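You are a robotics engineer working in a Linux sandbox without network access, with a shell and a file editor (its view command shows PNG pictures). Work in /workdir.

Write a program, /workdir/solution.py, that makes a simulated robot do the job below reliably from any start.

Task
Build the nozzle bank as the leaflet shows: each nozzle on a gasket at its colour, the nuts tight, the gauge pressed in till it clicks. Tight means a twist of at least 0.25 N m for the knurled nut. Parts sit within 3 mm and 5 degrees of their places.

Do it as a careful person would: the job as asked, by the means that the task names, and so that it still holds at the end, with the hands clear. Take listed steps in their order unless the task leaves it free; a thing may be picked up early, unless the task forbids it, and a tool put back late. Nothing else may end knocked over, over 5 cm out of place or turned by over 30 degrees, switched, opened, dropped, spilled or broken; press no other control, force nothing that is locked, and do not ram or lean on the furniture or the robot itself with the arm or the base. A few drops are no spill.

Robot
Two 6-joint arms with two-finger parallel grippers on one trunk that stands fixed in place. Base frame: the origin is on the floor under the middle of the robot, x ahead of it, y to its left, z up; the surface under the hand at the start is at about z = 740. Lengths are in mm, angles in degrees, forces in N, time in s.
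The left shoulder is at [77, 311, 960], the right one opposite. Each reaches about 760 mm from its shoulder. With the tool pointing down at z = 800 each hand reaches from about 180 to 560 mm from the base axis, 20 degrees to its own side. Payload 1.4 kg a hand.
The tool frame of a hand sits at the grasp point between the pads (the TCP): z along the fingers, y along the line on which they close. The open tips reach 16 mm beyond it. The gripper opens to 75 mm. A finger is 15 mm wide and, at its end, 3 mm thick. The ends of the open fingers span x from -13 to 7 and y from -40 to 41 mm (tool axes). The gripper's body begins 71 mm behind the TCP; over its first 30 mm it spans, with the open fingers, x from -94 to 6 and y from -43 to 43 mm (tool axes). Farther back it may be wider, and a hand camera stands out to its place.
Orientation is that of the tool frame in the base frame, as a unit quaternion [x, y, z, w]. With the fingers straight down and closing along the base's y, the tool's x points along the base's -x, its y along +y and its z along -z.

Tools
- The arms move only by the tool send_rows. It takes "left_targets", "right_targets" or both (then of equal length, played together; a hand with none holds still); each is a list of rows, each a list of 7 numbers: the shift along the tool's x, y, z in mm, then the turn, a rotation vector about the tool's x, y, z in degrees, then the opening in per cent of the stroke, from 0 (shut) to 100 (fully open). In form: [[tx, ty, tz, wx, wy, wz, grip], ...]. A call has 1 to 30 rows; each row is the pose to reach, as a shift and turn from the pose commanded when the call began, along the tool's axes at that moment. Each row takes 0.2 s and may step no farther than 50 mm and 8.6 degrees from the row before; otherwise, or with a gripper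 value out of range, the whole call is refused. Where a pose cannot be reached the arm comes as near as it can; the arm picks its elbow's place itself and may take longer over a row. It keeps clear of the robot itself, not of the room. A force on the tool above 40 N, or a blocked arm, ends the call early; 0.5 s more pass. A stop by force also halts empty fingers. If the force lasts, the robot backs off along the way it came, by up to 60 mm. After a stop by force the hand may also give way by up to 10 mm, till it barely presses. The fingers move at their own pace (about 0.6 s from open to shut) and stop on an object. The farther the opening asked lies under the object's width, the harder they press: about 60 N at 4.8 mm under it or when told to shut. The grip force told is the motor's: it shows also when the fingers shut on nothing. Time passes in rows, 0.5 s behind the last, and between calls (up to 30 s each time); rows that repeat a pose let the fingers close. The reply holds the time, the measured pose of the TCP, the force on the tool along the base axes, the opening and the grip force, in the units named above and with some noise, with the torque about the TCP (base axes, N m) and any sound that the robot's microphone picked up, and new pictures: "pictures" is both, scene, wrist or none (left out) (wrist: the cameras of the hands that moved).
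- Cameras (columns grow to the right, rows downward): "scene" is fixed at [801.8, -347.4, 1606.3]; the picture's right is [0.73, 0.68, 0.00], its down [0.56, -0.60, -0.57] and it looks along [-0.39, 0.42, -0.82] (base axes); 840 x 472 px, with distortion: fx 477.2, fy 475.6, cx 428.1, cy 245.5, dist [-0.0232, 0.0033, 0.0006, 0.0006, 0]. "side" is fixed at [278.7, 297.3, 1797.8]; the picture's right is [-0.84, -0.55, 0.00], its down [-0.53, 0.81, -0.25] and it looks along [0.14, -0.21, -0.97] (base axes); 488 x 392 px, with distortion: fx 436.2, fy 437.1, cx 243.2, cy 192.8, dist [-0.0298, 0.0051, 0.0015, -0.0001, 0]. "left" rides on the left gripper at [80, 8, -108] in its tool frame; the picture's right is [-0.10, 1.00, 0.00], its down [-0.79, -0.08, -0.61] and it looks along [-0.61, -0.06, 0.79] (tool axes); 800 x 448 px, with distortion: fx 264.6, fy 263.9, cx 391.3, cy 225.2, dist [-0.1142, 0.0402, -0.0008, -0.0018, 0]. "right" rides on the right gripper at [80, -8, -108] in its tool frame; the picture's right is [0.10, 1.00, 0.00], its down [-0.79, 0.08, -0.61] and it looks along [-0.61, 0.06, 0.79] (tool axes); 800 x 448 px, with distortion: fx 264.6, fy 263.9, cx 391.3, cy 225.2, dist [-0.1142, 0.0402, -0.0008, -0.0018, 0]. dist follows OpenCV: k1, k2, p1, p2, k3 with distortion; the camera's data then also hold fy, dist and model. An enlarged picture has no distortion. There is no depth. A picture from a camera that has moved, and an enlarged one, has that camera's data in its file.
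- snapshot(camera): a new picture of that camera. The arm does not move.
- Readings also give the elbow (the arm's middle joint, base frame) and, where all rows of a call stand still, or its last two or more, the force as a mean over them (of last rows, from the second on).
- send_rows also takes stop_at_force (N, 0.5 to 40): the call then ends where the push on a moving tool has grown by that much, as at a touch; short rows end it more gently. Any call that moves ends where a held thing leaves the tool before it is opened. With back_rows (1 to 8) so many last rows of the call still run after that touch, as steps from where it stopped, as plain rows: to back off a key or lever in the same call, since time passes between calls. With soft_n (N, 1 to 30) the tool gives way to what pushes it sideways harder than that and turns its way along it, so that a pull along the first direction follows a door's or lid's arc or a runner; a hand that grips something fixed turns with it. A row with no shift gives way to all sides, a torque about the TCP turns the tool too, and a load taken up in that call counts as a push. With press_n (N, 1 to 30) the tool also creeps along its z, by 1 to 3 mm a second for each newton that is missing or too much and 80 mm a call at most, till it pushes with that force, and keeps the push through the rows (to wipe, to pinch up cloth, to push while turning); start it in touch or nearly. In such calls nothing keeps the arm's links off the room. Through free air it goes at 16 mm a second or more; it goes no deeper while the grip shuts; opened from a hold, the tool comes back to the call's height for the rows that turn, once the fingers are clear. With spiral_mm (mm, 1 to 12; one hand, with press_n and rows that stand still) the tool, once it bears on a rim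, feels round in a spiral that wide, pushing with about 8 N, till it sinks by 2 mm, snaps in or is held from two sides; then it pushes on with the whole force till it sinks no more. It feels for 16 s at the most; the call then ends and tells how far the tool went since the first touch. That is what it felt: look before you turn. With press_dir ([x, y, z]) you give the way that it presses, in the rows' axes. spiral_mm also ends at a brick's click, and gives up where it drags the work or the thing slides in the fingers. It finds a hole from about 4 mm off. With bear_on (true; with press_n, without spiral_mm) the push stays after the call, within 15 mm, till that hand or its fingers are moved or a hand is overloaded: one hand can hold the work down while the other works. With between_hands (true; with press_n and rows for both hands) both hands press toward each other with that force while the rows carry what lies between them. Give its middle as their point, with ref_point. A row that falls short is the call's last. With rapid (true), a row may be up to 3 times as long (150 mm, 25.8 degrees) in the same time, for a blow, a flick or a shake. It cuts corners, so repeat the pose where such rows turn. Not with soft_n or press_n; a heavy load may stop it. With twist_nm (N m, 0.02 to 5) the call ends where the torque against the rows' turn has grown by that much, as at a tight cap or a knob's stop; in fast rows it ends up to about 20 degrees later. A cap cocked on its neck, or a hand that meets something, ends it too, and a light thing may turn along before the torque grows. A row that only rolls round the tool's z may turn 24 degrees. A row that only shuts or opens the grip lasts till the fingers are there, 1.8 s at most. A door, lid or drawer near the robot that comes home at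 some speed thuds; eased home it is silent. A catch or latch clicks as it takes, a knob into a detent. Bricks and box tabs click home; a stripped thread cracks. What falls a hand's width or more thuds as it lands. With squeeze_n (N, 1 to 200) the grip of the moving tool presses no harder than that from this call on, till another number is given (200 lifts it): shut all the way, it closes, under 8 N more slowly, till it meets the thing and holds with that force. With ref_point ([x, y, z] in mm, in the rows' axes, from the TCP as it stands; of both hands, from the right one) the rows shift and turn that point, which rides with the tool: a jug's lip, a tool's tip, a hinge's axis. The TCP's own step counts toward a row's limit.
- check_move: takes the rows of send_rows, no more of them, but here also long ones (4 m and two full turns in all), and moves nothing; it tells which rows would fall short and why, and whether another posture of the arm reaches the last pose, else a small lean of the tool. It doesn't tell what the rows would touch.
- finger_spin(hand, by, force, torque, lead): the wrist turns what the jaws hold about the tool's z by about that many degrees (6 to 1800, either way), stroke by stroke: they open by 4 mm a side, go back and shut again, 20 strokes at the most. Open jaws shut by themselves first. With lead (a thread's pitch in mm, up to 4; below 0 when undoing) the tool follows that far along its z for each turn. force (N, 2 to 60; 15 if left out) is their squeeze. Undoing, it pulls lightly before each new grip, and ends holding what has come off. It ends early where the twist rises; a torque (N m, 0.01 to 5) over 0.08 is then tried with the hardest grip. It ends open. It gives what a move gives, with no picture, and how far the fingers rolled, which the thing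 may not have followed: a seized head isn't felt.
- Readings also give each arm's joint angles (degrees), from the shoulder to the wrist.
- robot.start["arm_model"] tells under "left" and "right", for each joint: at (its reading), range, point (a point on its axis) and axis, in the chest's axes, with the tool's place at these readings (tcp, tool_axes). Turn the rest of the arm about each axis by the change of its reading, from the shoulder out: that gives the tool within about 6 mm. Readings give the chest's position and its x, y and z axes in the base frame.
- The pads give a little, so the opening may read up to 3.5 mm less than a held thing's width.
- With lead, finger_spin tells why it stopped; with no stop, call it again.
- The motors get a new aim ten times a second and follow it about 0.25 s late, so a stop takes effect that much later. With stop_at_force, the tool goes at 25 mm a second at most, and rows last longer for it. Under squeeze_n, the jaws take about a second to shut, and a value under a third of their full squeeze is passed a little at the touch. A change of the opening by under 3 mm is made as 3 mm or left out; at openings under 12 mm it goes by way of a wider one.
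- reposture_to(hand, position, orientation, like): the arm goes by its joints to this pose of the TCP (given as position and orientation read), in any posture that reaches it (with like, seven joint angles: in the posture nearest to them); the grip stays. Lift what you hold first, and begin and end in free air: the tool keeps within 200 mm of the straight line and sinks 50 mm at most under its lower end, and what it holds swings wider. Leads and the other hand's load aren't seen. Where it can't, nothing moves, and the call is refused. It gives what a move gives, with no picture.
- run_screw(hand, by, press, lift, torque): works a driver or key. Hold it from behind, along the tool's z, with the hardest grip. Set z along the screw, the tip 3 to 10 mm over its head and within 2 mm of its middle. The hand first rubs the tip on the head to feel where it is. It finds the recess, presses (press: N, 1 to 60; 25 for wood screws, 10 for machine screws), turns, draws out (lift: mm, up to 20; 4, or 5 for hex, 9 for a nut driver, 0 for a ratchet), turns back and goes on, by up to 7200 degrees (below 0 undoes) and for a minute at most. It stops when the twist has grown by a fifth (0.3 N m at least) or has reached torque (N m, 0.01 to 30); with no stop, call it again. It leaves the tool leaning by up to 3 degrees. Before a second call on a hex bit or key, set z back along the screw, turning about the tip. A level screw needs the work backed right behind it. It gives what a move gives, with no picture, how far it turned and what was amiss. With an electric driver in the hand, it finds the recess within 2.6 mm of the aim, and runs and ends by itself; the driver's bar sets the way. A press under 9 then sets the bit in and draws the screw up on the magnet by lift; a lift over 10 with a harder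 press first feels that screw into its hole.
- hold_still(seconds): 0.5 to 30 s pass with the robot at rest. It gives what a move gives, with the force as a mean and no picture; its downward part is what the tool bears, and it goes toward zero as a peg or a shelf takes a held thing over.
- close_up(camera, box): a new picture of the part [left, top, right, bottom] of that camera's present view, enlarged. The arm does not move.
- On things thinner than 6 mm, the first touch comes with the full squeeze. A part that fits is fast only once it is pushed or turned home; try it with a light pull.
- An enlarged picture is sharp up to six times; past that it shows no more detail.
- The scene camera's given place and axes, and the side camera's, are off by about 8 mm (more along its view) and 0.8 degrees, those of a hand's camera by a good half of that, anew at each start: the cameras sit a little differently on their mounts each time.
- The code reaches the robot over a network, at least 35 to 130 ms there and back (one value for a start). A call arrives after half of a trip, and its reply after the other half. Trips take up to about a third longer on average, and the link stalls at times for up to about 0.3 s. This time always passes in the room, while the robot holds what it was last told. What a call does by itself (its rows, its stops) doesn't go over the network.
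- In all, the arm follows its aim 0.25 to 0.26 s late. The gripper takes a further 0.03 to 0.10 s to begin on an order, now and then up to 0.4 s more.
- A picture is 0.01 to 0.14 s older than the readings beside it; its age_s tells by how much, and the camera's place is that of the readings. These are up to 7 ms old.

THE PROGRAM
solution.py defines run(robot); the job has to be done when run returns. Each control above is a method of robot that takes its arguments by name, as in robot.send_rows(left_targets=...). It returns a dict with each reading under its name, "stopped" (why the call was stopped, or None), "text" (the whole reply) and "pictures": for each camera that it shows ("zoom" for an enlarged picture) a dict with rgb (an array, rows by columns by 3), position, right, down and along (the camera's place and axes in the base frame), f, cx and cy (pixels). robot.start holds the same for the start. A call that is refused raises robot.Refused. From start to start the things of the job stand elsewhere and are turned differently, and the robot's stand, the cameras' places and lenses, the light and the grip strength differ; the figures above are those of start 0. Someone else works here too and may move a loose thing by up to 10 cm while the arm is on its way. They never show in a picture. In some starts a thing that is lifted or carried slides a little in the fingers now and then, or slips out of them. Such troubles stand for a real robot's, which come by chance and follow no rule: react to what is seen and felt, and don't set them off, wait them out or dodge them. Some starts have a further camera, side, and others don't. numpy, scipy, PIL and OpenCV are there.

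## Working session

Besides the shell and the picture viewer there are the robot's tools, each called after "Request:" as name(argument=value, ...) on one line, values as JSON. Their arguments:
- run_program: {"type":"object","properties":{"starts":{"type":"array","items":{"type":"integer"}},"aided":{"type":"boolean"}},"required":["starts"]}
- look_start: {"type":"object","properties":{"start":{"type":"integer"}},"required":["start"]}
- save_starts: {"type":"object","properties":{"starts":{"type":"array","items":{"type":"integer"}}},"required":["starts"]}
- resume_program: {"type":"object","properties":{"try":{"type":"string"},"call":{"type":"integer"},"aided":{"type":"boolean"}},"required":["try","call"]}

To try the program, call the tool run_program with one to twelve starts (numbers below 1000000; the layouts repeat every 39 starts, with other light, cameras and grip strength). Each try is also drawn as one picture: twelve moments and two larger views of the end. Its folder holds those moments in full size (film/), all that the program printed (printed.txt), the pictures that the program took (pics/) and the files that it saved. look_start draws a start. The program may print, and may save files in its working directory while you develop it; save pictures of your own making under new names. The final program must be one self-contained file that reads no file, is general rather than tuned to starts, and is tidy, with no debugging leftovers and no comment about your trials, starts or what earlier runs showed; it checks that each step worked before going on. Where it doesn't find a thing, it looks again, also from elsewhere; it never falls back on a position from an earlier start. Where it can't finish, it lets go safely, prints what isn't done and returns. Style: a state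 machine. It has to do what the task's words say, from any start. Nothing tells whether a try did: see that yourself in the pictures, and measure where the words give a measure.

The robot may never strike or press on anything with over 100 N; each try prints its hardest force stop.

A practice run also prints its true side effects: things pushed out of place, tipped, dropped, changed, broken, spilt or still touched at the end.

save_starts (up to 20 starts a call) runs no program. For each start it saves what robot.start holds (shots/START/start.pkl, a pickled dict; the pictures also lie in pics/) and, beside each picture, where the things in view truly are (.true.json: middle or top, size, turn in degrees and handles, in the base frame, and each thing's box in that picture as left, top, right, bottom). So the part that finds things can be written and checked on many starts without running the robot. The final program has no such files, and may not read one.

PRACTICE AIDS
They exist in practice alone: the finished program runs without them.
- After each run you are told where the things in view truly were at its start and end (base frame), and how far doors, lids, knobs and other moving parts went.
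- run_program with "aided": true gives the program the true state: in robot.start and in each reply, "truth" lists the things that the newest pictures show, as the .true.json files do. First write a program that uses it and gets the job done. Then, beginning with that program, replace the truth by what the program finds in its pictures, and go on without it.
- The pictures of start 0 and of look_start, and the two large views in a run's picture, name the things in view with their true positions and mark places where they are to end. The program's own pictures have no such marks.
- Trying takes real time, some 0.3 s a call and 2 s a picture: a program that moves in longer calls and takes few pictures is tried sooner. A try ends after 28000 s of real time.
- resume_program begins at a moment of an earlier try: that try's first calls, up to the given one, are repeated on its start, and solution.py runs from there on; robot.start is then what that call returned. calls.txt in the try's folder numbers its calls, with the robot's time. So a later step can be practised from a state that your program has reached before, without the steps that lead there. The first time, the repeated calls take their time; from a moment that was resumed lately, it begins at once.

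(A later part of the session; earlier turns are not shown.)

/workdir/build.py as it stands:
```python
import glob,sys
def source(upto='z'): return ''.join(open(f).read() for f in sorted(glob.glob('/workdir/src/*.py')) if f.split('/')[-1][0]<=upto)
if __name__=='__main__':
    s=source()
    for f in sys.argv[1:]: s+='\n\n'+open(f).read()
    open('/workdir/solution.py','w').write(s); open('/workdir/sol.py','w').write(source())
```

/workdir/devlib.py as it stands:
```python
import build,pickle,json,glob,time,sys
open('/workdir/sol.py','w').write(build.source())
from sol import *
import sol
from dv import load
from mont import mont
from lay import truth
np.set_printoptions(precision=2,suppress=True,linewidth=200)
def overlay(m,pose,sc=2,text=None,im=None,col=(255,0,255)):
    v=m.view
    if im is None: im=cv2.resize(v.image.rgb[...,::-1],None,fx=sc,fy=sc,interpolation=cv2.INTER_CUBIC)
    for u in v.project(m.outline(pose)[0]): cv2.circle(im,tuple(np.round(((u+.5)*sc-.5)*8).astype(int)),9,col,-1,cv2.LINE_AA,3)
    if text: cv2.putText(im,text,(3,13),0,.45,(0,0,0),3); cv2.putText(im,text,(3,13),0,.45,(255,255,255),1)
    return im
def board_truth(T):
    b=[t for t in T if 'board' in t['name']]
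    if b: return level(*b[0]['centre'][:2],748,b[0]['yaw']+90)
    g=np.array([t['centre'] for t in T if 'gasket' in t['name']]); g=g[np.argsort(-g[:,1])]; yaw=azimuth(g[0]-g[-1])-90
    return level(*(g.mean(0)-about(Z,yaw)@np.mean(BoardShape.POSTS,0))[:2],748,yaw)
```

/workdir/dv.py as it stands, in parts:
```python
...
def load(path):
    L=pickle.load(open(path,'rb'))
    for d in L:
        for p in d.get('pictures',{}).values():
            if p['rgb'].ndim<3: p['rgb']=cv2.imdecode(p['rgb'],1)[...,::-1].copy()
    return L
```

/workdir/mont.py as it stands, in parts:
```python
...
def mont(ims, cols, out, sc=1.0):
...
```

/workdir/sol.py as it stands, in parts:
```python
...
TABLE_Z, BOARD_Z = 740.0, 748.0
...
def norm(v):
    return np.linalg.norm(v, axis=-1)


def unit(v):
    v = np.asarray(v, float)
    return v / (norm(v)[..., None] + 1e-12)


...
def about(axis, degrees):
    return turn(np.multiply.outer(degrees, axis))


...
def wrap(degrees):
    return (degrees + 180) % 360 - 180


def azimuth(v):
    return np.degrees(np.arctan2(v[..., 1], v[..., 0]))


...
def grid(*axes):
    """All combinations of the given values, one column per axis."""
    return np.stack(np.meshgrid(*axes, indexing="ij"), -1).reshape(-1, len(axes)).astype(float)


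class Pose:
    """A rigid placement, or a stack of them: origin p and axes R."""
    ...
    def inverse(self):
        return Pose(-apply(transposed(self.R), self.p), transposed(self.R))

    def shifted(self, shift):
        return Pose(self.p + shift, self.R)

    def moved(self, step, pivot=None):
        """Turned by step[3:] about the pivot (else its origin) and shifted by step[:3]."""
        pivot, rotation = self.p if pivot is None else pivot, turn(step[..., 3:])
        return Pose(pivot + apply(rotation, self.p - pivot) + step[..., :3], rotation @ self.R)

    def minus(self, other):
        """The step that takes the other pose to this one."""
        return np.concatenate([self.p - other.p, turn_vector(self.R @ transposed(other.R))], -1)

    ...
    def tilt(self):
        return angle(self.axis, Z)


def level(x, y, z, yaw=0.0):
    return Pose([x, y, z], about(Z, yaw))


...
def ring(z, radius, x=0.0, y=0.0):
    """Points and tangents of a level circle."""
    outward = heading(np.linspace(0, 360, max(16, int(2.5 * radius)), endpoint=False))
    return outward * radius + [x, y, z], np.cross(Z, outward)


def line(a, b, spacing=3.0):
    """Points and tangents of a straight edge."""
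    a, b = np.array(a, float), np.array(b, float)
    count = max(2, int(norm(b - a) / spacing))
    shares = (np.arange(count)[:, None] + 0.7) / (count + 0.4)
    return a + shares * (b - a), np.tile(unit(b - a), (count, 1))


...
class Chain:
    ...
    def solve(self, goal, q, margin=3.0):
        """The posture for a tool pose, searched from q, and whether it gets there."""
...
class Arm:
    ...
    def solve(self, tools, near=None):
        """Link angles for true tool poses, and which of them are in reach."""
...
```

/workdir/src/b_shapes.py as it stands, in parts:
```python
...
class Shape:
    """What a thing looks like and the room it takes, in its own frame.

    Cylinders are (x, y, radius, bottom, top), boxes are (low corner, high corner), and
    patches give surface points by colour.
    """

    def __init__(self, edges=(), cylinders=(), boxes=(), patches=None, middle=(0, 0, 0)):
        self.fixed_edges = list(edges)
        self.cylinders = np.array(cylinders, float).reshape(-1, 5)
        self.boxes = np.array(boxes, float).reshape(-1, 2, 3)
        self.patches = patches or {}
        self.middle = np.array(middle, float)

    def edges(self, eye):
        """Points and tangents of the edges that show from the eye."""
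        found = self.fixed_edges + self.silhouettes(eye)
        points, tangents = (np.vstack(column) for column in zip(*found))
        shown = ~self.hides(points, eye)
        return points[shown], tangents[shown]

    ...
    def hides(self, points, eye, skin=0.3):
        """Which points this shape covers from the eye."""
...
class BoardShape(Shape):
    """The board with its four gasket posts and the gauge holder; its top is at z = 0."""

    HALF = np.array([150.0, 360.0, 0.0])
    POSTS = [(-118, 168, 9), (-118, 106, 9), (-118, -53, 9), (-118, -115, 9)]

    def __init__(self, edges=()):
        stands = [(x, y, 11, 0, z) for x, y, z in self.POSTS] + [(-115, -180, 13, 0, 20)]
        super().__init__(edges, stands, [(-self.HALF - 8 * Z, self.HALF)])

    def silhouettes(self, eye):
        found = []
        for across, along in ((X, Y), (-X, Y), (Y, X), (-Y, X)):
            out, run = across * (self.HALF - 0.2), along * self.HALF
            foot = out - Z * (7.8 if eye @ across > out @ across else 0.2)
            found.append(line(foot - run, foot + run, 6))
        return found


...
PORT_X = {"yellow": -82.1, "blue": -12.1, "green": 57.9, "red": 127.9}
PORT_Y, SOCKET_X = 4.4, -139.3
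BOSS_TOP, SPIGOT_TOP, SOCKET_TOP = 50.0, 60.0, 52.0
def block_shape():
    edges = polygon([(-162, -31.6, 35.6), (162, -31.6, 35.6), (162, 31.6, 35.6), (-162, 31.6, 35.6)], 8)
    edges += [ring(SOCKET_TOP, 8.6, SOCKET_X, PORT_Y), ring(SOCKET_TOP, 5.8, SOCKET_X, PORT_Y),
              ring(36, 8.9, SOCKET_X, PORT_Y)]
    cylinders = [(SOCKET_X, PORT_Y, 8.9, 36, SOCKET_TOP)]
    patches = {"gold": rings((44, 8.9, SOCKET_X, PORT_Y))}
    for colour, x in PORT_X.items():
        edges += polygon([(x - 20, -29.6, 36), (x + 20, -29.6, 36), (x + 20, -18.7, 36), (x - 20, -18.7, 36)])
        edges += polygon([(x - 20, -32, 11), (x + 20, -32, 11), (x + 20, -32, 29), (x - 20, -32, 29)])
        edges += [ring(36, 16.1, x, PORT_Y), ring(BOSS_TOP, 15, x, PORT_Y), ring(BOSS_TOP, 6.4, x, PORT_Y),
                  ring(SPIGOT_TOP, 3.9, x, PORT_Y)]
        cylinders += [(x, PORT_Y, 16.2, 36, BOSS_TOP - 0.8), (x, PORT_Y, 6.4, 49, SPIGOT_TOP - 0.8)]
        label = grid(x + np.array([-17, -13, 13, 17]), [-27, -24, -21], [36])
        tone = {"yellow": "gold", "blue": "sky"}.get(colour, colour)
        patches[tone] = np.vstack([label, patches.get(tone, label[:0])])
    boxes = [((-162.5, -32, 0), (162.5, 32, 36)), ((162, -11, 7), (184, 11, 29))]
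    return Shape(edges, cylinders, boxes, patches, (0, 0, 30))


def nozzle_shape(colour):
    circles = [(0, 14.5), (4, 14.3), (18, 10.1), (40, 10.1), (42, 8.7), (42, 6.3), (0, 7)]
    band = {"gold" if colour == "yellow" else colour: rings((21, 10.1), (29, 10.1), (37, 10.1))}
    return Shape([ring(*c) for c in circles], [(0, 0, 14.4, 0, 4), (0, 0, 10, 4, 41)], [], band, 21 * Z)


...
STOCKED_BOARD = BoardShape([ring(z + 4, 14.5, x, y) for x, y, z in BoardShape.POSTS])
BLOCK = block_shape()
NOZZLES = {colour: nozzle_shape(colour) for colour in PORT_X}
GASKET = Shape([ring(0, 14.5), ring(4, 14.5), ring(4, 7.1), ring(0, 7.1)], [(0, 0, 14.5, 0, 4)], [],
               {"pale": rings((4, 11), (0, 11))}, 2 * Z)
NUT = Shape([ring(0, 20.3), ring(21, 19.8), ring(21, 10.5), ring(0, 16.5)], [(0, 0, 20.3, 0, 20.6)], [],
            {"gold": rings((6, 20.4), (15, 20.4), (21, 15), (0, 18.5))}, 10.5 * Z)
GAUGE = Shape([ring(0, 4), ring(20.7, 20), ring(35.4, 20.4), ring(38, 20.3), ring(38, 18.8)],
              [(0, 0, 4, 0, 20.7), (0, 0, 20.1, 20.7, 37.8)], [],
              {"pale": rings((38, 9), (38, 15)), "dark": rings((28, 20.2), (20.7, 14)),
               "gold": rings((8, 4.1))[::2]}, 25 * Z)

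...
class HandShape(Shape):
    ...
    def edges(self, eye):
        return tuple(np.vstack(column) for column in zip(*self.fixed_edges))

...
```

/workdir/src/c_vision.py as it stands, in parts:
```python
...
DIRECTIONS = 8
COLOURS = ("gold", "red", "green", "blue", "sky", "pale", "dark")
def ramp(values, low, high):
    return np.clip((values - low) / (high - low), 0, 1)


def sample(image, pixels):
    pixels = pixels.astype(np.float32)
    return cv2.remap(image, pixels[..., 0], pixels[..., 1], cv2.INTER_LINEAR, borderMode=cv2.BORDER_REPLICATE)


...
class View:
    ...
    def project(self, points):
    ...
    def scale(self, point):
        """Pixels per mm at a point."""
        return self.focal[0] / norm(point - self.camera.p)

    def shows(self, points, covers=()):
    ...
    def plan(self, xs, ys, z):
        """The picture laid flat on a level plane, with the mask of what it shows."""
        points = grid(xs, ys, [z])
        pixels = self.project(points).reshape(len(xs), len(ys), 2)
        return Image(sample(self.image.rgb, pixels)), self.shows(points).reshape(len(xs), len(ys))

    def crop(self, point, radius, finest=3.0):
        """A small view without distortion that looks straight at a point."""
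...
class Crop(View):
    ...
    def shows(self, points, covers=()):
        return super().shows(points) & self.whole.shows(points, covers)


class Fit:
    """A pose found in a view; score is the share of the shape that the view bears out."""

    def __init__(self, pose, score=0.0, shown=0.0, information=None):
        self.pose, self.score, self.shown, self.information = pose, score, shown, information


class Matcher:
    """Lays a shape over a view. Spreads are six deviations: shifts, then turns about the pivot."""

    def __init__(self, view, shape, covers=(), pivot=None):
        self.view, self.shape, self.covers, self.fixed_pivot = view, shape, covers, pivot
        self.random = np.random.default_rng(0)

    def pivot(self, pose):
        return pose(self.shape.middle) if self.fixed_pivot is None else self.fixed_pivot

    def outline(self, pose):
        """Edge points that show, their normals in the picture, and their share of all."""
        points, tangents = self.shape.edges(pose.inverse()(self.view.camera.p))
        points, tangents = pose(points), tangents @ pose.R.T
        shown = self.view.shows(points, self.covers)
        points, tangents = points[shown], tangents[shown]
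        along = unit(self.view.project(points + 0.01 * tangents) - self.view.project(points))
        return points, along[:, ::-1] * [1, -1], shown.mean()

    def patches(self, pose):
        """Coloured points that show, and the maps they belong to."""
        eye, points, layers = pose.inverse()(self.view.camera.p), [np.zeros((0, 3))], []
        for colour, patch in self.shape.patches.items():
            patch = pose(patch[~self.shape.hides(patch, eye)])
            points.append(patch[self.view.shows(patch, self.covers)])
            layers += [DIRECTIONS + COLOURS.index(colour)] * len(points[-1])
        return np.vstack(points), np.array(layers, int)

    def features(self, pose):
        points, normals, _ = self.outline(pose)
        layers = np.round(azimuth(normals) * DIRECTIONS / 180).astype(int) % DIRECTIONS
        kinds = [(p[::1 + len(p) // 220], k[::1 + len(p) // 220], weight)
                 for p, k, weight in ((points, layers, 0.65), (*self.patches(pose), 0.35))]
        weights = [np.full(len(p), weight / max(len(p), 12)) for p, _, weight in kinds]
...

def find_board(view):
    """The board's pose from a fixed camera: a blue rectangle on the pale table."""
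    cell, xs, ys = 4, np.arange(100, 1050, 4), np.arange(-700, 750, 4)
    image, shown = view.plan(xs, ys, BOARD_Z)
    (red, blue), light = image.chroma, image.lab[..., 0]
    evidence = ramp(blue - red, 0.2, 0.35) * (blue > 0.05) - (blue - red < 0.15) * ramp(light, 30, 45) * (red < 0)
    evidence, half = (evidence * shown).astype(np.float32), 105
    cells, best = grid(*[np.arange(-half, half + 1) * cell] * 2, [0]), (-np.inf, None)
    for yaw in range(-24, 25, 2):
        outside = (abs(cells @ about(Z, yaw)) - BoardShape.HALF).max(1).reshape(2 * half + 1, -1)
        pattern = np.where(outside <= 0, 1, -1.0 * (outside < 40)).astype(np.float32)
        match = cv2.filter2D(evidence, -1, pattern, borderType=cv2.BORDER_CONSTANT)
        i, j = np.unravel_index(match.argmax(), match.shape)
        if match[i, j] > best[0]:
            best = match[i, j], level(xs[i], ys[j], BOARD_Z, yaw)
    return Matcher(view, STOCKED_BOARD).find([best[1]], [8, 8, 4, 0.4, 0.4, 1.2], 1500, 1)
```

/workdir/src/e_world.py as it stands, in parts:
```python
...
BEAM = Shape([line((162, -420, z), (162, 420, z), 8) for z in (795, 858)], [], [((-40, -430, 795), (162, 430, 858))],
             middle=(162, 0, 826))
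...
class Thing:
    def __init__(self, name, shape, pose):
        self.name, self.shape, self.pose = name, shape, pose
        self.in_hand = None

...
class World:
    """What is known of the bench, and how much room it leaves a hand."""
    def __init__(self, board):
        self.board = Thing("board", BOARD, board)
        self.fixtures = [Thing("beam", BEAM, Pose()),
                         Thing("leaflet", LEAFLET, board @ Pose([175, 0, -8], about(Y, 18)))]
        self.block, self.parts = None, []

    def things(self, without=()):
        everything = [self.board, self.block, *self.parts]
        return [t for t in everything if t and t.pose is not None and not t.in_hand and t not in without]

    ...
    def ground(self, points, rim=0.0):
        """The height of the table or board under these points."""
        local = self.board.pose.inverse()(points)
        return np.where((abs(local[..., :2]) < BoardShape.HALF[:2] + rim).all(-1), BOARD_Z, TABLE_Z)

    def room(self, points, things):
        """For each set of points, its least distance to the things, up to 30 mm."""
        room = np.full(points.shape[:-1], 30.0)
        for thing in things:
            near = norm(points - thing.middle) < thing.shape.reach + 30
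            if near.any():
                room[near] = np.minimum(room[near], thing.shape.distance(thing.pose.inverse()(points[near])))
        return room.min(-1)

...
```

View /workdir/v/a.png

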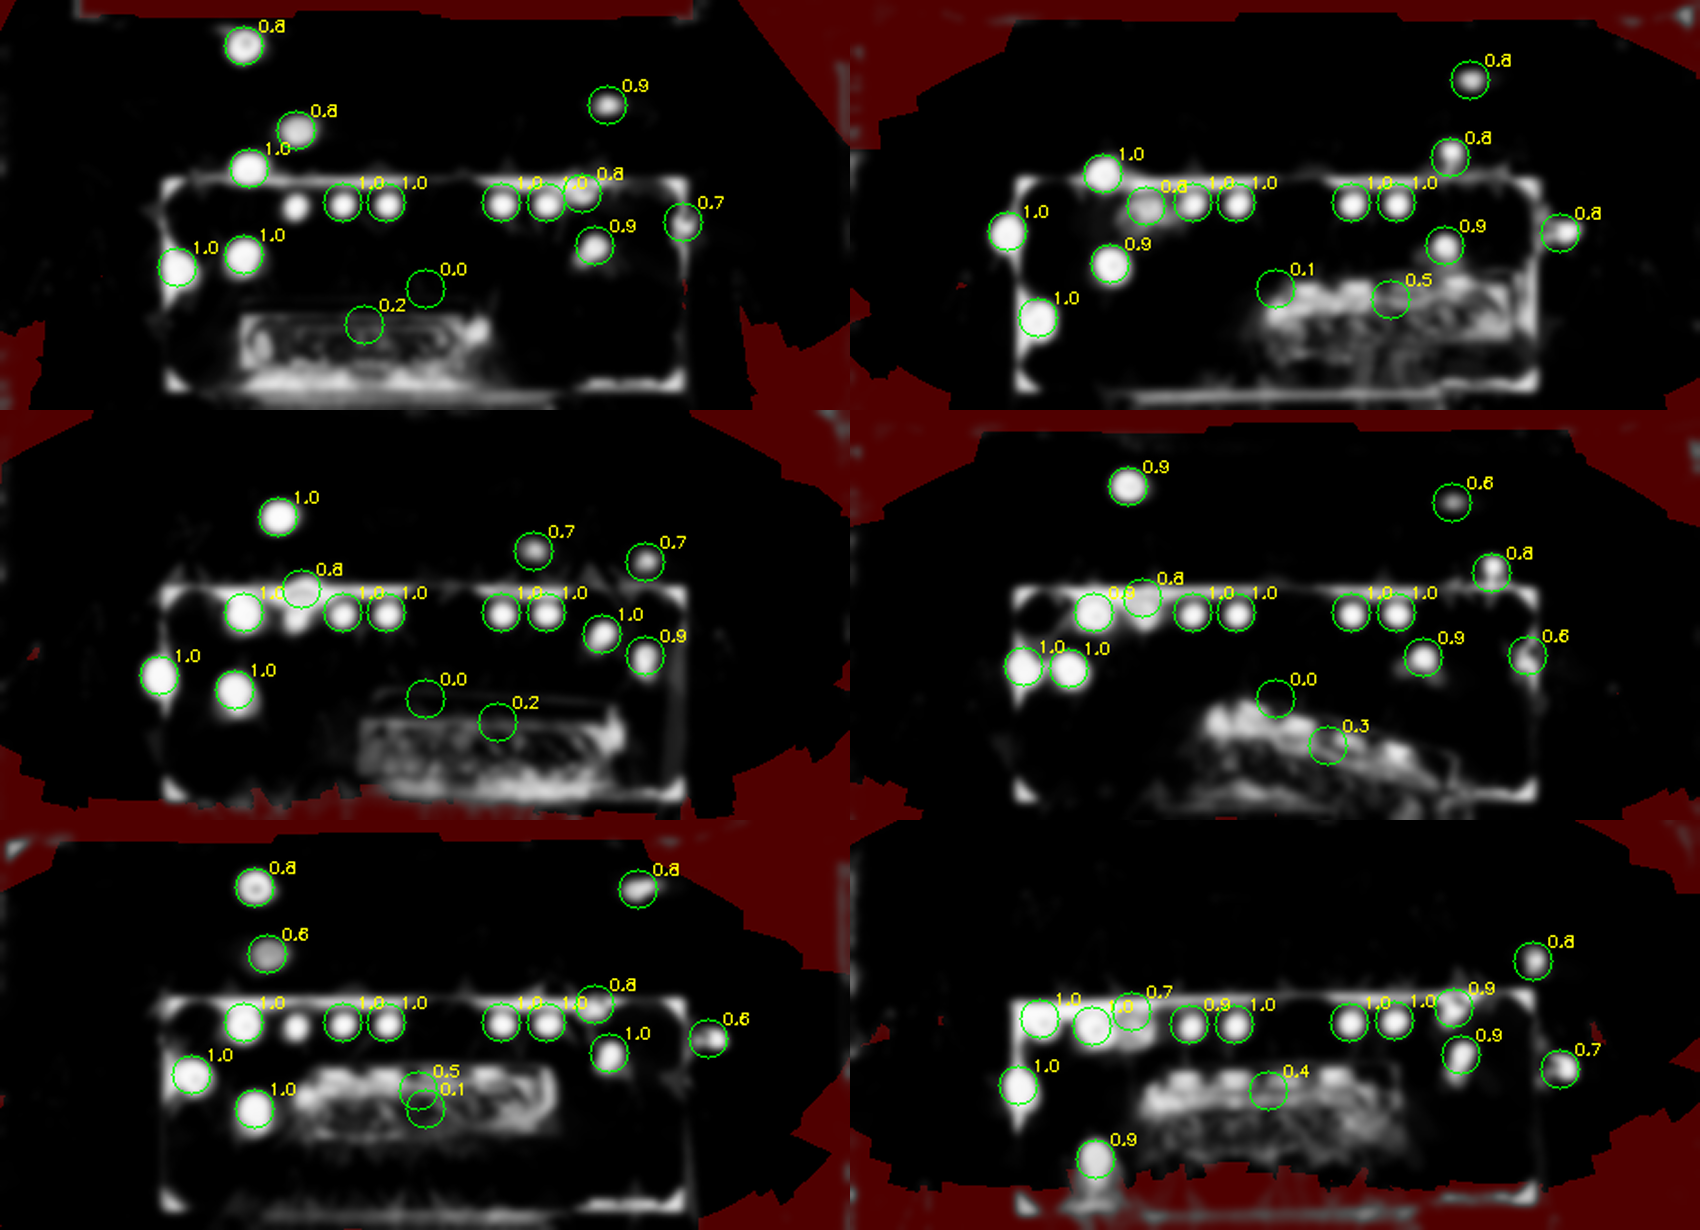

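```bash
cd /workdir && python3 - <<'E'
p='src/c_vision.py'; s=open(p).read()
i=s.index("class Fit:")
s=s[:i]+'''class Fit:
    """A pose found in pictures; score is the share of the shape that they bear out."""

    def __init__(self, pose, score=0.0, shown=0.0, information=None):
        self.pose, self.score, self.shown, self.information = pose, score, shown, information


class Sight:
    """A shape as one view shows it."""

    def __init__(self, view, shape, covers=()):
        self.view, self.shape, self.covers = view, shape, covers

    def outline(self, pose):
        """Edge points that show, their normals in the picture, and their share of all."""
        points, tangents = self.shape.edges(pose.inverse()(self.view.camera.p))
        points, tangents = pose(points), tangents @ pose.R.T
        shown = self.view.shows(points, self.covers)
        points, tangents = points[shown], tangents[shown]
        along = unit(self.view.project(points + 0.01 * tangents) - self.view.project(points))
        return points, along[:, ::-1] * [1, -1], shown.mean()

    def patches(self, pose):
        """Coloured points that show, and the maps they belong to."""
        eye, points, layers = pose.inverse()(self.view.camera.p), [np.zeros((0, 3))], []
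        for colour, patch in self.shape.patches.items():
            patch = pose(patch[~self.shape.hides(patch, eye)])
            points.append(patch[self.view.shows(patch, self.covers)])
            layers += [DIRECTIONS + COLOURS.index(colour)] * len(points[-1])
        return np.vstack(points), np.array(layers, int)

    def features(self, pose):
        """Points of edges and patches, their maps and their weights."""
        points, normals, _ = self.outline(pose)
        layers = np.round(azimuth(normals) * DIRECTIONS / 180).astype(int) % DIRECTIONS
        kinds = [(p[::1 + len(p) // 150], k[::1 + len(p) // 150], weight)
                 for p, k, weight in ((points, layers, 0.65), (*self.patches(pose), 0.35))]
        weights = [np.full(len(p), weight / max(len(p), 12)) for p, _, weight in kinds]
        return np.vstack([k[0] for k in kinds]), np.concatenate([k[1] for k in kinds]), np.concatenate(weights)

    def read(self, maps, points, layers):
        pixels = np.clip(self.view.project(points).round(), 0, self.view.image.size - 1).astype(int)
        return maps[layers, pixels[..., 1], pixels[..., 0]]

    def colours(self, pose):
        return self.read(self.view.image.maps, *self.patches(pose))

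    def nearest_edges(self, pixels, normals, window):
        """Along each normal: the offset of the likeliest edge, and its strength."""
        offsets = np.arange(-window - 1, window + 1.01, 0.5)
        rays = pixels[:, None] + offsets[:, None] * normals[:, None]
        along = (normals[:, ::-1] * [1, -1])[:, None]
        profile = sum(sample(self.view.image.lab, rays + k * along) for k in (-1, 0, 1)) / 3
        slope = norm(profile[:, 2:] - profile[:, :-2])
        before, here, after, offsets = slope[:, :-2], slope[:, 1:-1], slope[:, 2:], offsets[2:-2]
        merit = np.sqrt(here) * np.exp(-0.5 * (offsets / (0.6 * window)) ** 2) * (here >= before) * (here > after)
        pick = np.arange(len(pixels)), merit.argmax(1)
        bend = np.minimum(before[pick] - 2 * here[pick] + after[pick], -1e-6)
        fine = np.clip(0.5 * (before[pick] - after[pick]) / bend, -0.5, 0.5)
        return offsets[pick[1]] + 0.5 * fine, here[pick] * (merit[pick] > 0)

    def equations(self, pose, pivot, window):
        """Per edge point: how a step moves it across its edge, how far off it is, and its weight."""
        points, normals, shown = self.outline(pose)
        if len(points) < 8:
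            return np.zeros((0, 6)), np.zeros(0), np.zeros(0), shown
        pixels = self.view.project(points)
        offsets, strength = self.nearest_edges(pixels, normals, window)
        nudged = Pose().moved(np.eye(6) * 0.01, pivot)(points)
        slopes = ((self.view.project(nudged) - pixels) * normals).sum(2).T / 0.01
        return slopes, offsets, ramp(strength, 0.7, 4), shown


class Matcher:
    """Lays a shape over its sights. Spreads are six deviations: shifts, then turns about the pivot."""

    def __init__(self, sights, pivot=None):
        self.sights, self.fixed_pivot = sights, pivot
        self.random = np.random.default_rng(0)

    def pivot(self, pose):
        return pose(self.sights[0].shape.middle) if self.fixed_pivot is None else self.fixed_pivot

    def search(self, guesses, spread, tries, keep):
        """The most likely poses about the guesses, by random search from coarse to fine."""
        runs = [(0, guess, [s.features(guess) for s in self.sights], np.zeros((1, 6))) for guess in guesses]
        runs = [run for run in runs if len(run[2][0][0]) > 10]
        if not runs:
            return []
        points, view = runs[0][2][0][0], self.sights[0].view
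        trial = Pose().moved(self.random.normal(size=(30, 6)) * spread, self.pivot(runs[0][1]))
        scatter = np.median(norm(view.project(trial(points)) - view.project(points)))
        widths = [w for w in (11, 7, 4, 2) if w < scatter / 2.2] + [1]
        for stage, width in enumerate(widths):
            share = 1.0 if stage == 0 else min(0.6, 1.2 * widths[stage - 1] / scatter)
            scored = []
            for _, guess, features, best in runs:
                steps = best[self.random.integers(len(best), size=tries)]
                steps = np.vstack([best, steps + self.random.normal(size=(tries, 6)) * spread * share])
                moves = Pose().moved(steps, self.pivot(guess))
                scores = np.mean([sight.read(sight.view.image.spread(width), moves(points), layers) @ weights
                                  for sight, (points, layers, weights) in zip(self.sights, features)], 0)
                scores -= 0.004 * ((steps / np.maximum(spread, 1e-3)) ** 2).sum(1)
                scored.append((scores.max(), guess, features, steps[np.argsort(-scores)[:10]]))
            runs = sorted(scored, key=lambda run: -run[0])[:keep if stage else 2 * keep]
        return [(guess.moved(best[0], self.pivot(guess)), guess) for _, guess, _, best in runs[:keep]]

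    def refine(self, pose, prior, spread, windows=(4, 3, 2, 2)):
        """Pulls the pose onto the edges, held to the prior within the spread."""
        hold = np.diag(1 / np.maximum(spread, 1e-3) ** 2)
        for window in windows:
            pivot = self.pivot(pose)
            *columns, shown = zip(*(sight.equations(pose, pivot, window) for sight in self.sights))
            slopes, offsets, weights = map(np.concatenate, columns)
            if not len(offsets):
                return Fit(pose)
            drift = np.r_[pivot - (prior @ pose.inverse())(pivot), pose.minus(prior)[3:]]
            step, trust = np.zeros(6), 6 * min(1, 50 * len(self.sights) / len(offsets))
            for _ in range(5):
                robust = weights / (1 + ((offsets - slopes @ step) / (0.25 * window)) ** 2)
                information = trust * (slopes.T * robust) @ slopes
                step = np.linalg.solve(information + hold, trust * slopes.T @ (robust * offsets) - hold @ drift)
            pose = pose.moved(step, pivot)
        score = (weights * np.exp(-0.5 * ((offsets - slopes @ step) / 0.8) ** 2)).mean()
        colours = np.concatenate([sight.colours(pose) for sight in self.sights])
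        if len(colours) > 3:
            score *= 0.3 + 0.7 * ramp(colours.mean(), 0, 0.6)
        return Fit(pose, score, max(shown), information)

    def find(self, guesses, spread, tries=400, keep=2):
        spread = np.array(spread, float)
        fits = [self.refine(pose, guess, spread) for pose, guess in self.search(guesses, spread, tries, keep)]
        return best_of(fits, guesses[0])


def best_of(fits, otherwise=None):
    return max(fits, key=lambda fit: fit.score, default=Fit(otherwise))


'''+s[s.index("def find_board(view):"):].replace("Matcher(view, STOCKED_BOARD)","Matcher([Sight(view, STOCKED_BOARD)])")
open(p,'w').write(s)

p='src/b_shapes.py'; s=open(p).read()
s=s.replace('''    Cylinders are (x, y, radius, bottom, top), boxes are (low corner, high corner), and
    patches give surface points by colour.
    """

    def __init__(self, edges=(), cylinders=(), boxes=(), patches=None, middle=(0, 0, 0)):
        self.fixed_edges = list(edges)
''','''    Cylinders are (x, y, radius, bottom, top), boxes are (low corner, high corner), patches
    give surface points by colour, and rests are the tilts at which it can lie on a table.
    """

    def __init__(self, edges=(), cylinders=(), boxes=(), patches=None, middle=(0, 0, 0), rests=(0,)):
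        self.fixed_edges, self.rests = list(edges), rests
''')
s=s.replace("[], band, 21 * Z)","[], band, 21 * Z, (0, 97))").replace("(0, 18.5))}, 10.5 * Z)","(0, 18.5))}, 10.5 * Z, (0, 90, 180))").replace('''[::2]}, 25 * Z)''','''[::2]}, 25 * Z, (0, 51, 90, 180))''')
s=s.replace('''        tone = {"yellow": "gold", "blue": "sky"}.get(colour, colour)
        patches[tone] = np.vstack([label, patches.get(tone, label[:0])])''','''        patches[LABELS[colour]] = np.vstack([label, patches.get(LABELS[colour], label[:0])])''')
s=s.replace('''PORT_Y, SOCKET_X''','''LABELS = {"yellow": "gold", "blue": "sky", "green": "green", "red": "red"}
PORT_Y, SOCKET_X''',1)
open(p,'w').write(s)
p='devlib.py'; s=open(p).read()
s=s.replace("def overlay(m,pose,sc=2,text=None,im=None,col=(255,0,255)):\n","def overlay(m,pose,sc=2,text=None,im=None,col=(255,0,255)):\n    m=m.sights[0] if hasattr(m,'sights') else m\n")
open(p,'w').write(s)
E
cat > src/f_search.py <<'E'


# ---------------------------------------------------------------------------- finding things

FOUND = 0.42


class Search:
    """Finds the block and the loose parts in a set of views."""

    CELL = 3.0

    def __init__(self, world, views):
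        self.world, self.views = world, views
        x, y, _ = world.board.pose.p
        self.xs, self.ys = x + np.arange(-400, 180, self.CELL), y + np.arange(-590, 590, self.CELL)

    def fused(self, z, measure):
        """A map of the bench at a height: some measure of the pictures, averaged over the views."""
        points = grid(self.xs, self.ys, [z]).reshape(len(self.xs), len(self.ys), 3)
        total, weights = 0, 0.05
        for view in self.views:
            image, shown = view.plan(self.xs, self.ys, z)
            sight = view.camera.p - points
            weight = shown * (400 * view.focal[0] * sight[..., 2] / norm(sight) ** 3) ** 2
            total, weights = total + weight * measure(image, shown), weights + weight
        return total / weights

    def sights(self, shape, pose, without=(), count=3):
        """The sights that show a place best."""
        middle, covers = pose(shape.middle), self.world.covers(without)
        hull = pose(shape.hull[::1 + len(shape.hull) // 40])
        merits = [view.shows(hull, covers).mean() ** 2 * view.scale(middle) for view in self.views]
        chosen = [self.views[k] for k in np.argsort(merits)[::-1][:count] if merits[k] > 0.15 * max(merits) > 0]
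        return [Sight(view if shape is BLOCK else view.crop(middle, 52), shape, covers) for view in chosen]

    def block(self):
        """The block, by the row of its four coloured labels."""
        maps = self.fused(BOARD_Z + 32, lambda image, _: np.array([image.colours[c] for c in LABELS.values()]))
        maps = [cv2.GaussianBlur(m, (0, 0), 2.5) ** 0.5 for m in maps]
        guesses = []
        for yaw in range(0, 360, 4):
            offsets = np.array([[x, -24, 0] for x in PORT_X.values()]) @ about(Z, yaw).T / self.CELL
            votes = sum(np.roll(m, -offset[:2].round().astype(int), (0, 1)) for m, offset in zip(maps, offsets))
            i, j = np.unravel_index(votes.argmax(), votes.shape)
            guesses.append((votes[i, j], level(self.xs[i], self.ys[j], 0, yaw)))
        guess = self.world.grounded(BLOCK, max(guesses, key=lambda g: g[0])[1])
        sights = self.sights(BLOCK, guess, [self.world.block], 4)
        return Matcher(sights).find([guess], [6, 6, 3, 1.5, 1.5, 2.5], 1200) if sights else Fit(guess)

    def standing_out(self, image, shown):
        """Where a flattened picture shows neither bare table nor bare board."""
        lab = cv2.cvtColor(image.rgb, cv2.COLOR_RGB2Lab)
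        points = grid(self.xs, self.ys, [0]).reshape(*shown.shape, 3)
        on_board = self.world.ground(points) > TABLE_Z
        grounds = [np.median(lab[shown & area], 0) for area in (on_board, ~on_board) if (shown & area).sum() > 200]
        gaps = [norm((lab.astype(np.float32) - g) * [0.14, 1, 1]) for g in [cv2.medianBlur(lab, 23), *grounds]]
        return ramp(np.min(gaps, 0), 3, 9)

    def spots(self):
        """Places where something stands or lies, the clearest first."""
        strength = cv2.GaussianBlur(self.fused(754, self.standing_out), (0, 0), 2.2)
        peaks = np.argwhere((strength > 0.22) & (strength == cv2.dilate(strength, np.ones((9, 9)))))
        peaks = peaks[np.argsort(-strength[tuple(peaks.T)])]
        spots = np.c_[self.xs[peaks[:, 0]], self.ys[peaks[:, 1]], np.full(len(peaks), 754.0)]
        if self.world.block.pose is not None:
            spots = spots[self.world.room(spots[:, None], [self.world.block]) > 6]
        return spots[:40]

    def part(self, shape, spot, fallen):
        """The best fit of a part about a spot: standing, or with fallen in any other rest."""
        tilts = shape.rests[1:] if fallen else shape.rests[:1]
        guesses = [self.world.rest(shape, spot, tilt, towards) for tilt in tilts
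                   for towards in range(0, 360 if tilt % 180 else 1, 30)]
        sights = self.sights(shape, guesses[0]) if guesses else []
        if not sights or not self.has_colours(sights):
            return Fit(None)
        guesses += [] if fallen else self.world.perches(shape, spot)
        lean = 9 if self.world.on_edge(shape, spot) else 1.5
        return Matcher(sights).find(guesses, [6, 6, 0.3 * lean + 0.7, lean, lean, 12 if fallen else 0], 300)

    @staticmethod
    def has_colours(sights):
        """Whether the close views hold enough of the shape's chief colour to be worth a fit."""
        colour = next(iter(sights[0].shape.patches))
        return max(sight.view.image.colours[colour].mean() for sight in sights) > 0.006

    def parts(self, missing):
        """Gives the missing parts the poses that fit best, each spot to one part."""
        spots = self.spots()
        for fallen in (False, True):
            shapes = {part.shape: None for part in missing if part.pose is None}
            free = [spot for spot in spots if not self.taken(spot)]
            fits = [(self.part(shape, spot, fallen), shape) for spot in free for shape in shapes]
            for fit, shape in sorted(fits, key=lambda pair: -pair[0].score):
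                takers = [part for part in missing if part.pose is None and part.shape is shape]
                if fit.score > FOUND and takers and not self.taken(fit.pose(shape.middle)):
                    takers[0].pose, takers[0].score = fit.pose, fit.score

    def taken(self, spot):
        return any(norm((part.middle - spot)[:2]) < 19 for part in self.world.parts if part.pose is not None)
E
python3 - <<'E'
p='/workdir/src/e_world.py'; s=open(p).read()
s=s.replace('''        self.block, self.parts = None, []
''','''        self.block = Thing("block", BLOCK)
        self.gaskets = [Thing("gasket", GASKET) for _ in PORT_X]
        self.nozzles = [Thing(f"{colour} nozzle", shape) for colour, shape in NOZZLES.items()]
        self.nuts = [Thing("nut", NUT) for _ in PORT_X]
        self.gauge = Thing("gauge", GAUGE)
        self.parts = [*self.gaskets, *self.nozzles, *self.nuts, self.gauge]
''')
s=s.replace("def __init__(self, name, shape, pose):","def __init__(self, name, shape, pose=None):")
s=s.replace("if t and t.pose is not None","if t.pose is not None")
s=s.replace('''    def room(self, points, things):''','''    def grounded(self, shape, pose):
        """The pose, raised or lowered till the shape just touches the ground."""
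        hull = pose(shape.hull)
        return pose.shifted((self.ground(hull) - hull[:, 2]).max() * Z)

    def rest(self, shape, spot, tilt=0, towards=0):
        """A part at rest with its middle over a spot and its top tilted in a direction."""
        axes = about(Z, towards) @ about(Y, tilt)
        return self.grounded(shape, Pose(spot - axes @ shape.middle, axes))

    def on_edge(self, shape, spot):
        return self.ground(spot, shape.reach + 4) != self.ground(spot, -shape.reach - 4)

    def perches(self, shape, spot):
        """Other ways for a part to stand about a spot: on a post, in the holder, or half on the board."""
        places = {GASKET: BoardShape.POSTS, GAUGE: [BoardShape.HOLDER]}.get(shape, [])
        poses = [self.board.pose @ Pose(place) for place in places]
        poses = [pose for pose in poses if norm((pose.p - spot)[:2]) < 20]
        if self.on_edge(shape, spot):
            local = self.board.pose.inverse()(spot)
            side = np.argmax((abs(local) - BoardShape.HALF)[:2])
            outward = azimuth(self.board.pose.R[:, side] * local[side])
            poses += [self.rest(shape, spot, 18, outward), self.rest(shape, spot, 18, outward + 180)]
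            poses += [Pose(np.r_[spot[:2], z]) for z in (TABLE_Z, BOARD_Z)]
        return poses

    def room(self, points, things):''')
open(p,'w').write(s)
p='/workdir/src/b_shapes.py'; s=open(p).read()
s=s.replace('''(-118, -115, 9)]
''','''(-118, -115, 9)]
    HOLDER = (-115, -180, 6)
''').replace("[(-115, -180, 13, 0, 20)]","[(*self.HOLDER[:2], 13, 0, 20)]")
open(p,'w').write(s)
E
cat > t6.py <<'E'
from t5 import *
ims=[]
for run in RUNS:
    T,board,V,s0,s1=cached(run); t=time.time()
    W=World(board)
    for v in V: v.covers.append((BEAM,Pose()))
    S=Search(W,V); f=S.block(); W.block.pose=f.pose; tb=T[0]
    print(run,'block',round(f.score,2),f.pose([9,0,30])-tb['centre'],wrap(f.pose.yaw-tb['yaw']).round(1),f.pose.tilt.round(1),round(time.time()-t))
    S.parts(W.parts); out=[]
    for p in W.parts:
        if p.pose is None: out.append(p.name+' MISSING'); continue
        c=[u for u in T if p.name in u['name'] and 'board' not in u['name']]; u=min(c,key=lambda u:norm(p.middle-u['centre']))
        mid=p.pose([0,0,19]) if p.shape is GAUGE else p.middle
        out.append(f"{p.name[:3]} {p.score:.2f} {norm(mid-u['centre']):.0f}/{p.pose.tilt-u['tilt']:.0f}")
    print('  ',' | '.join(out),round(time.time()-t))
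E
cat > t5.py <<'E'
from devlib import *
RUNS=['011_start0','011_start3','013_start1','013_start8','013_start12','013_start13','013_start26']
def cached(run): return pickle.load(open(f'v/{run}.pkl','rb'))
E
sed -i 's/for run in RUNS:/for run in RUNS[1:]:/' t6.py; python3 t6.py
```

```text
011_start3 block 0.62 [-0.3  -2.18  1.26] 0.2 0.5 3
   gas 0.81 296/36 | gas 0.74 0/4 | gas 0.73 1/4 | gas 0.72 1/2 | yel 0.61 1/1 | blue nozzle MISSING | gre 0.68 1/2 | red 0.55 1/2 | nut 0.77 1/2 | nut 0.71 1/3 | nut 0.70 1/4 | nut 0.62 1/-0 | gau 0.59 2/1 22
013_start1 block 0.65 [-0.57  2.51  0.96] 0.3 0.1 2
   gas 0.90 290/32 | gas 0.85 279/33 | gas 0.76 1/4 | gas 0.75 1/4 | yel 0.65 1/0 | blue nozzle MISSING | gre 0.47 1/-0 | red 0.50 3/-0 | nut 0.74 2/3 | nut 0.72 1/0 | nut 0.70 0/-0 | nut 0.68 3/3 | gau 0.51 3/2 28
013_start8 block 0.04 [ -17.25 -286.56   -3.84] -37.7 1.6 2
   gas 0.78 1/3 | gas 0.76 1/4 | gas 0.71 1/3 | gas 0.71 1/3 | yel 0.64 1/1 | blue nozzle MISSING | green nozzle MISSING | red 0.61 2/3 | nut 0.64 2/2 | nut 0.64 2/4 | nut 0.63 2/-1 | nut MISSING | gau 0.50 4/3 26
013_start12 block 0.46 [-1.    2.49  1.27] 0.2 0.1 2
   gas 0.79 1/5 | gas 0.74 0/3 | gas 0.72 1/4 | gas 0.72 1/4 | yel 0.66 1/0 | blue nozzle MISSING | green nozzle MISSING | red 0.55 2/4 | nut 0.65 1/4 | nut 0.61 1/5 | nut 0.59 1/3 | nut 0.44 1/3 | gau 0.45 4/7 14
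013_start13 block 0.63 [-0.69  2.86  0.96] -0.0 0.1 2
   gas 0.87 293/34 | gas 0.79 0/3 | gas 0.77 0/3 | gas 0.77 1/3 | yel 0.68 1/1 | blu 0.56 2/0 | gre 0.67 0/1 | red 0.69 2/0 | nut 0.81 1/1 | nut 0.73 1/3 | nut 0.73 1/3 | nut 0.67 1/3 | gau 0.53 1/1 18
013_start26 block 0.67 [-1.96  2.83  1.01] 0.3 0.2 2
   gas 0.76 1/2 | gas 0.76 2/3 | gas 0.75 1/4 | gas 0.73 0/4 | yel 0.68 1/0 | blu 0.43 2/0 | gre 0.69 2/1 | red 0.94 459/-0 | nut 0.74 2/3 | nut 0.73 1/4 | nut 0.71 1/4 | nut 0.69 1/4 | gau 0.47 4/5 22
```

```bash
cd /workdir && cat > t7.py <<'E'
from t5 import *
ims=[]
for run,names in (('011_start3',('blue','gasket','gauge')),('013_start8',('blue','green','nut')),('013_start12',('blue','green','gauge'))):
    T,board,V,s0,s1=cached(run); W=World(board)
    for v in V: v.covers.append((BEAM,Pose()))
    S=Search(W,V); sp=S.spots()
    for n in names:
        u=[u for u in T if n in u['name']][1 if n=='nut' else 0]; p=[p for p in W.parts if n in p.name][0]
        d=norm((sp-u['centre'])[:,:2]); spot=sp[d.argmin()] if d.min()<15 else np.array(u['centre']); 
        sights=S.sights(p.shape,W.rest(p.shape,spot)); f=S.part(p.shape,spot,u['tilt']>45)
        print(run,n,d.min().round(),d.argmin(),f.score,S.has_colours(sights))
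        for s in sights:
            im=overlay(s,f.pose or W.rest(p.shape,spot),200/s.view.image.size[0],f'{n} {f.score:.2f}'); ims.append(im)
mont(ims,9,'v/a.png')
E
python3 t7.py
```

```text
011_start3 blue 2.0 11 0.2751520037866554 True
011_start3 gasket 3.0 4 0.6433882766416186 True
011_start3 gauge 4.0 9 0.5865236130141089 True
013_start8 blue 3.0 14 0.2603523609469394 True
013_start8 green 2.0 13 0.3993578810278455 True
013_start8 nut 2.0 0 0.6442929559573496 True
013_start12 blue 9.0 11 0.0 False
013_start12 green 3.0 17 0.0 False
013_start12 gauge 8.0 9 0.4499675556055136 True
```

View /workdir/v/a.png

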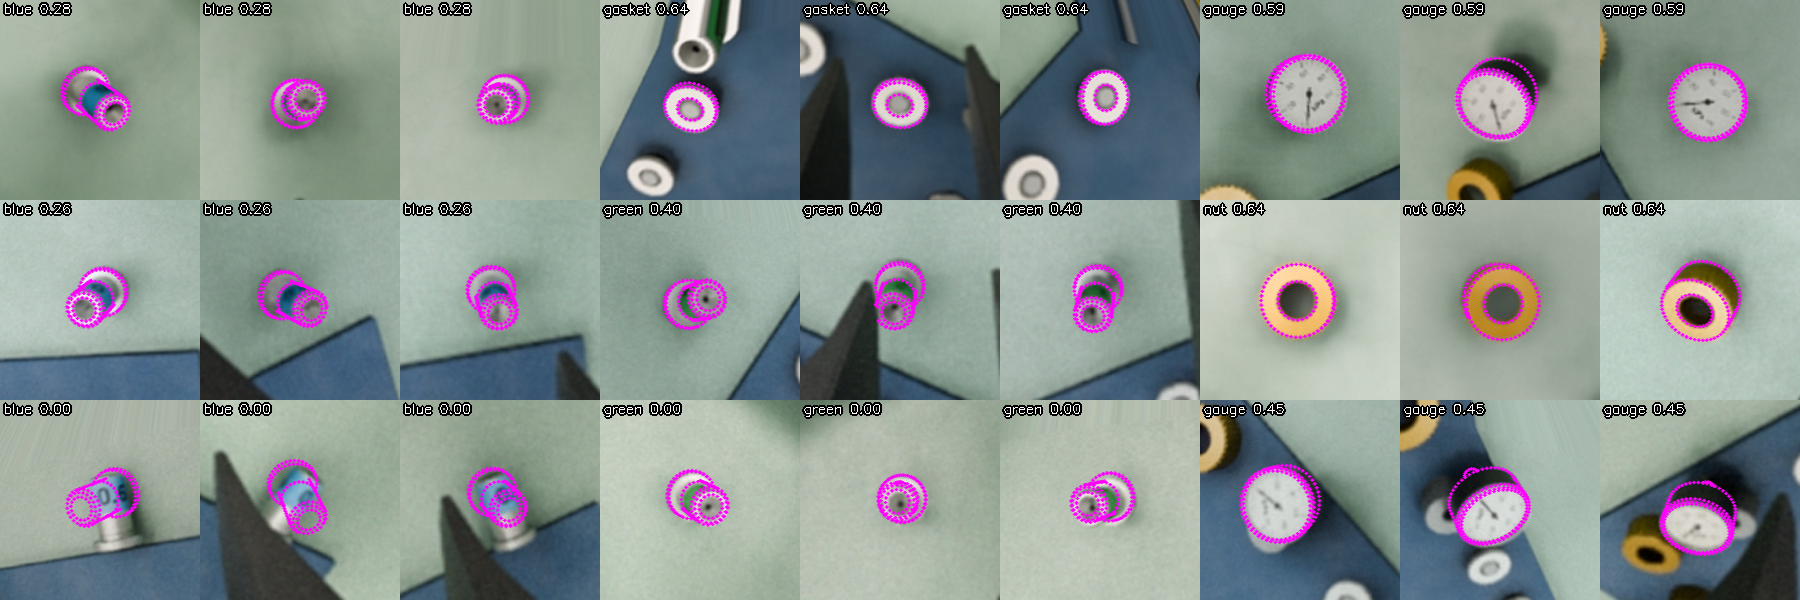

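```bash
cd /workdir && cat > t8.py <<'E'
from t5 import *
D={}
def add(k,v,P,cov=()):
    P=P[v.shows(P,cov)]
    if len(P)<3: return
    u=v.project(P)[None]; r,b=v.image.chroma
    D.setdefault(k,[]).append(np.c_[sample(r,u)[0],sample(b,u)[0],sample(v.image.lab,u)[0][:,0]])
def facing(pose,v,z,r):
    P,T=ring(z,r); n=unit(P*[1,1,0])@pose.R.T; P=pose(P); return P[(unit(v.camera.p-P)*n).sum(1)>.35]
for run in RUNS[1:]:
    T,board,V,s0,s1=cached(run); W=World(board); tb=T[0]; bp=level(*tb['centre'][:2],748,tb['yaw'])@Pose([-11,0,0])
    cov=[(BLOCK,bp),(BEAM,Pose())]
    S=Search(W,V)
    for u in T:
        n=u['name']
        if 'nozzle' in n and 'board' not in n or 'nut' in n:
            sh=NUT if 'nut' in n else NOZZLES[n.split()[0]]
            if u['tilt']>45:
                pat=sh.patches; sh.patches={}; sp=np.array(u['centre']); G=[W.rest(sh,sp,97,a) for a in range(0,360,30)]
                pose=Matcher(S.sights(sh,G[0])).find(G,[2,2,1,1,1,12]).pose; sh.patches=pat
            elif u['tilt']<2: pose=Pose(np.array(u['centre'])-sh.middle)
            else: continue
            for v in V:
                if v.scale(pose.p)<.7: continue
                if sh is NUT: add('nut',v,facing(pose,v,10,20.3),cov); add('nuttop',v,pose(ring(21,15)[0]),cov)
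                else: add(n.split()[0],v,np.vstack([facing(pose,v,z,10) for z in (25,29,33)]),cov); add('steel',v,facing(pose,v,10,10),cov)
        if 'gasket' in n:
            for v in V: add('gasket',v,ring(761,11,*u['centre'][:2])[0][::3],cov) if v.scale(np.array(u['centre']))>.9 else 0
    for v in V:
        for c,x in PORT_X.items():
            P=bp(grid(x+np.array([-16,-13,13,16]),[-26,-24,-22],[36.5]))
            if v.scale(P[0])>.7: add('L'+c,v,P,cov)
        add('table',v,board(grid([-330,-260],[-60,0,60,-500,500],[-8])),cov); add('board',v,board(grid([-130,-100,-70],[-10,20,50],[0])),cov); add('top',v,bp(grid([-110,-47,23,93],[0,15],[36.5])),cov)
im=np.full((900,900,3),255,np.uint8); P=lambda r,b:(int(500+r*300),int(200-b*380))
for t in np.arange(-2,2,.2): cv2.line(im,P(t,-3),P(t,3),(220,220,220)); cv2.line(im,P(-3,t),P(3,t),(220,220,220)); cv2.putText(im,'%.1f'%t,(P(t,0)[0],12),0,.35,(0,0,0)); cv2.putText(im,'%.1f'%t,(0,P(0,t)[1]),0,.35,(0,0,0))
col=dict(nut=(0,100,150),nuttop=(100,160,220),yellow=(0,200,230),blue=(255,60,0),green=(0,130,0),red=(0,0,220),Lyellow=(150,230,230),Lblue=(255,220,0),Lgreen=(0,255,0),Lred=(180,130,255),steel=(130,130,130),gasket=(0,0,0),table=(150,200,130),board=(110,0,110),top=(200,0,200))
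A=np.vstack([np.c_[np.vstack(D[k]),np.full(len(np.vstack(D[k])),i)][np.random.permutation(len(np.vstack(D[k])))[:900]] for i,k in enumerate(col)]); np.random.shuffle(A)
for r,b,l,i in A: cv2.circle(im,P(r,b),1,list(col.values())[int(i)],-1)
for k in col: print(k,np.percentile(np.vstack(D[k]),[10,50,90],axis=0).T.round(2).tolist())
cv2.imwrite('v/a.png',im)
E
python3 t8.py
```

```text
nut [[0.01, 0.1, 0.15], [-1.76, -0.9, -0.55], [4.02, 8.84, 28.76]]
nuttop [[0.16, 0.25, 0.32], [-2.25, -1.16, -0.37], [40.21, 55.45, 77.13]]
yellow [[0.13, 0.16, 0.19], [-2.26, -1.8, -1.27], [24.72, 37.59, 56.37]]
blue [[-1.38, -0.94, -0.23], [0.1, 0.21, 0.29], [22.6, 38.5, 64.26]]
green [[-1.32, -0.99, -0.41], [-0.8, -0.63, -0.3], [23.44, 37.16, 59.79]]
red [[0.74, 1.04, 1.22], [-0.78, -0.44, -0.21], [16.36, 27.15, 53.53]]
Lyellow [[0.07, 0.09, 0.12], [-0.57, -0.38, -0.27], [68.84, 83.19, 92.53]]
Lblue [[-0.36, -0.27, -0.19], [0.09, 0.15, 0.21], [57.55, 70.52, 81.82]]
Lgreen [[-0.46, -0.35, -0.26], [-0.44, -0.32, -0.24], [60.37, 71.8, 83.28]]
Lred [[0.43, 0.66, 0.94], [-0.3, -0.16, -0.1], [44.82, 55.94, 70.63]]
steel [[-0.14, -0.05, -0.0], [-0.11, -0.04, 0.03], [29.3, 46.01, 64.97]]
gasket [[-0.02, 0.0, 0.03], [-0.04, -0.02, 0.0], [73.74, 84.23, 97.43]]
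table [[-0.14, -0.09, -0.05], [-0.12, -0.07, -0.04], [59.09, 70.59, 79.65]]
board [[-0.38, -0.3, -0.24], [0.17, 0.2, 0.27], [27.54, 37.4, 47.47]]
top [[-0.02, -0.01, 0.02], [-0.05, -0.02, 0.03], [57.19, 70.07, 85.94]]
```

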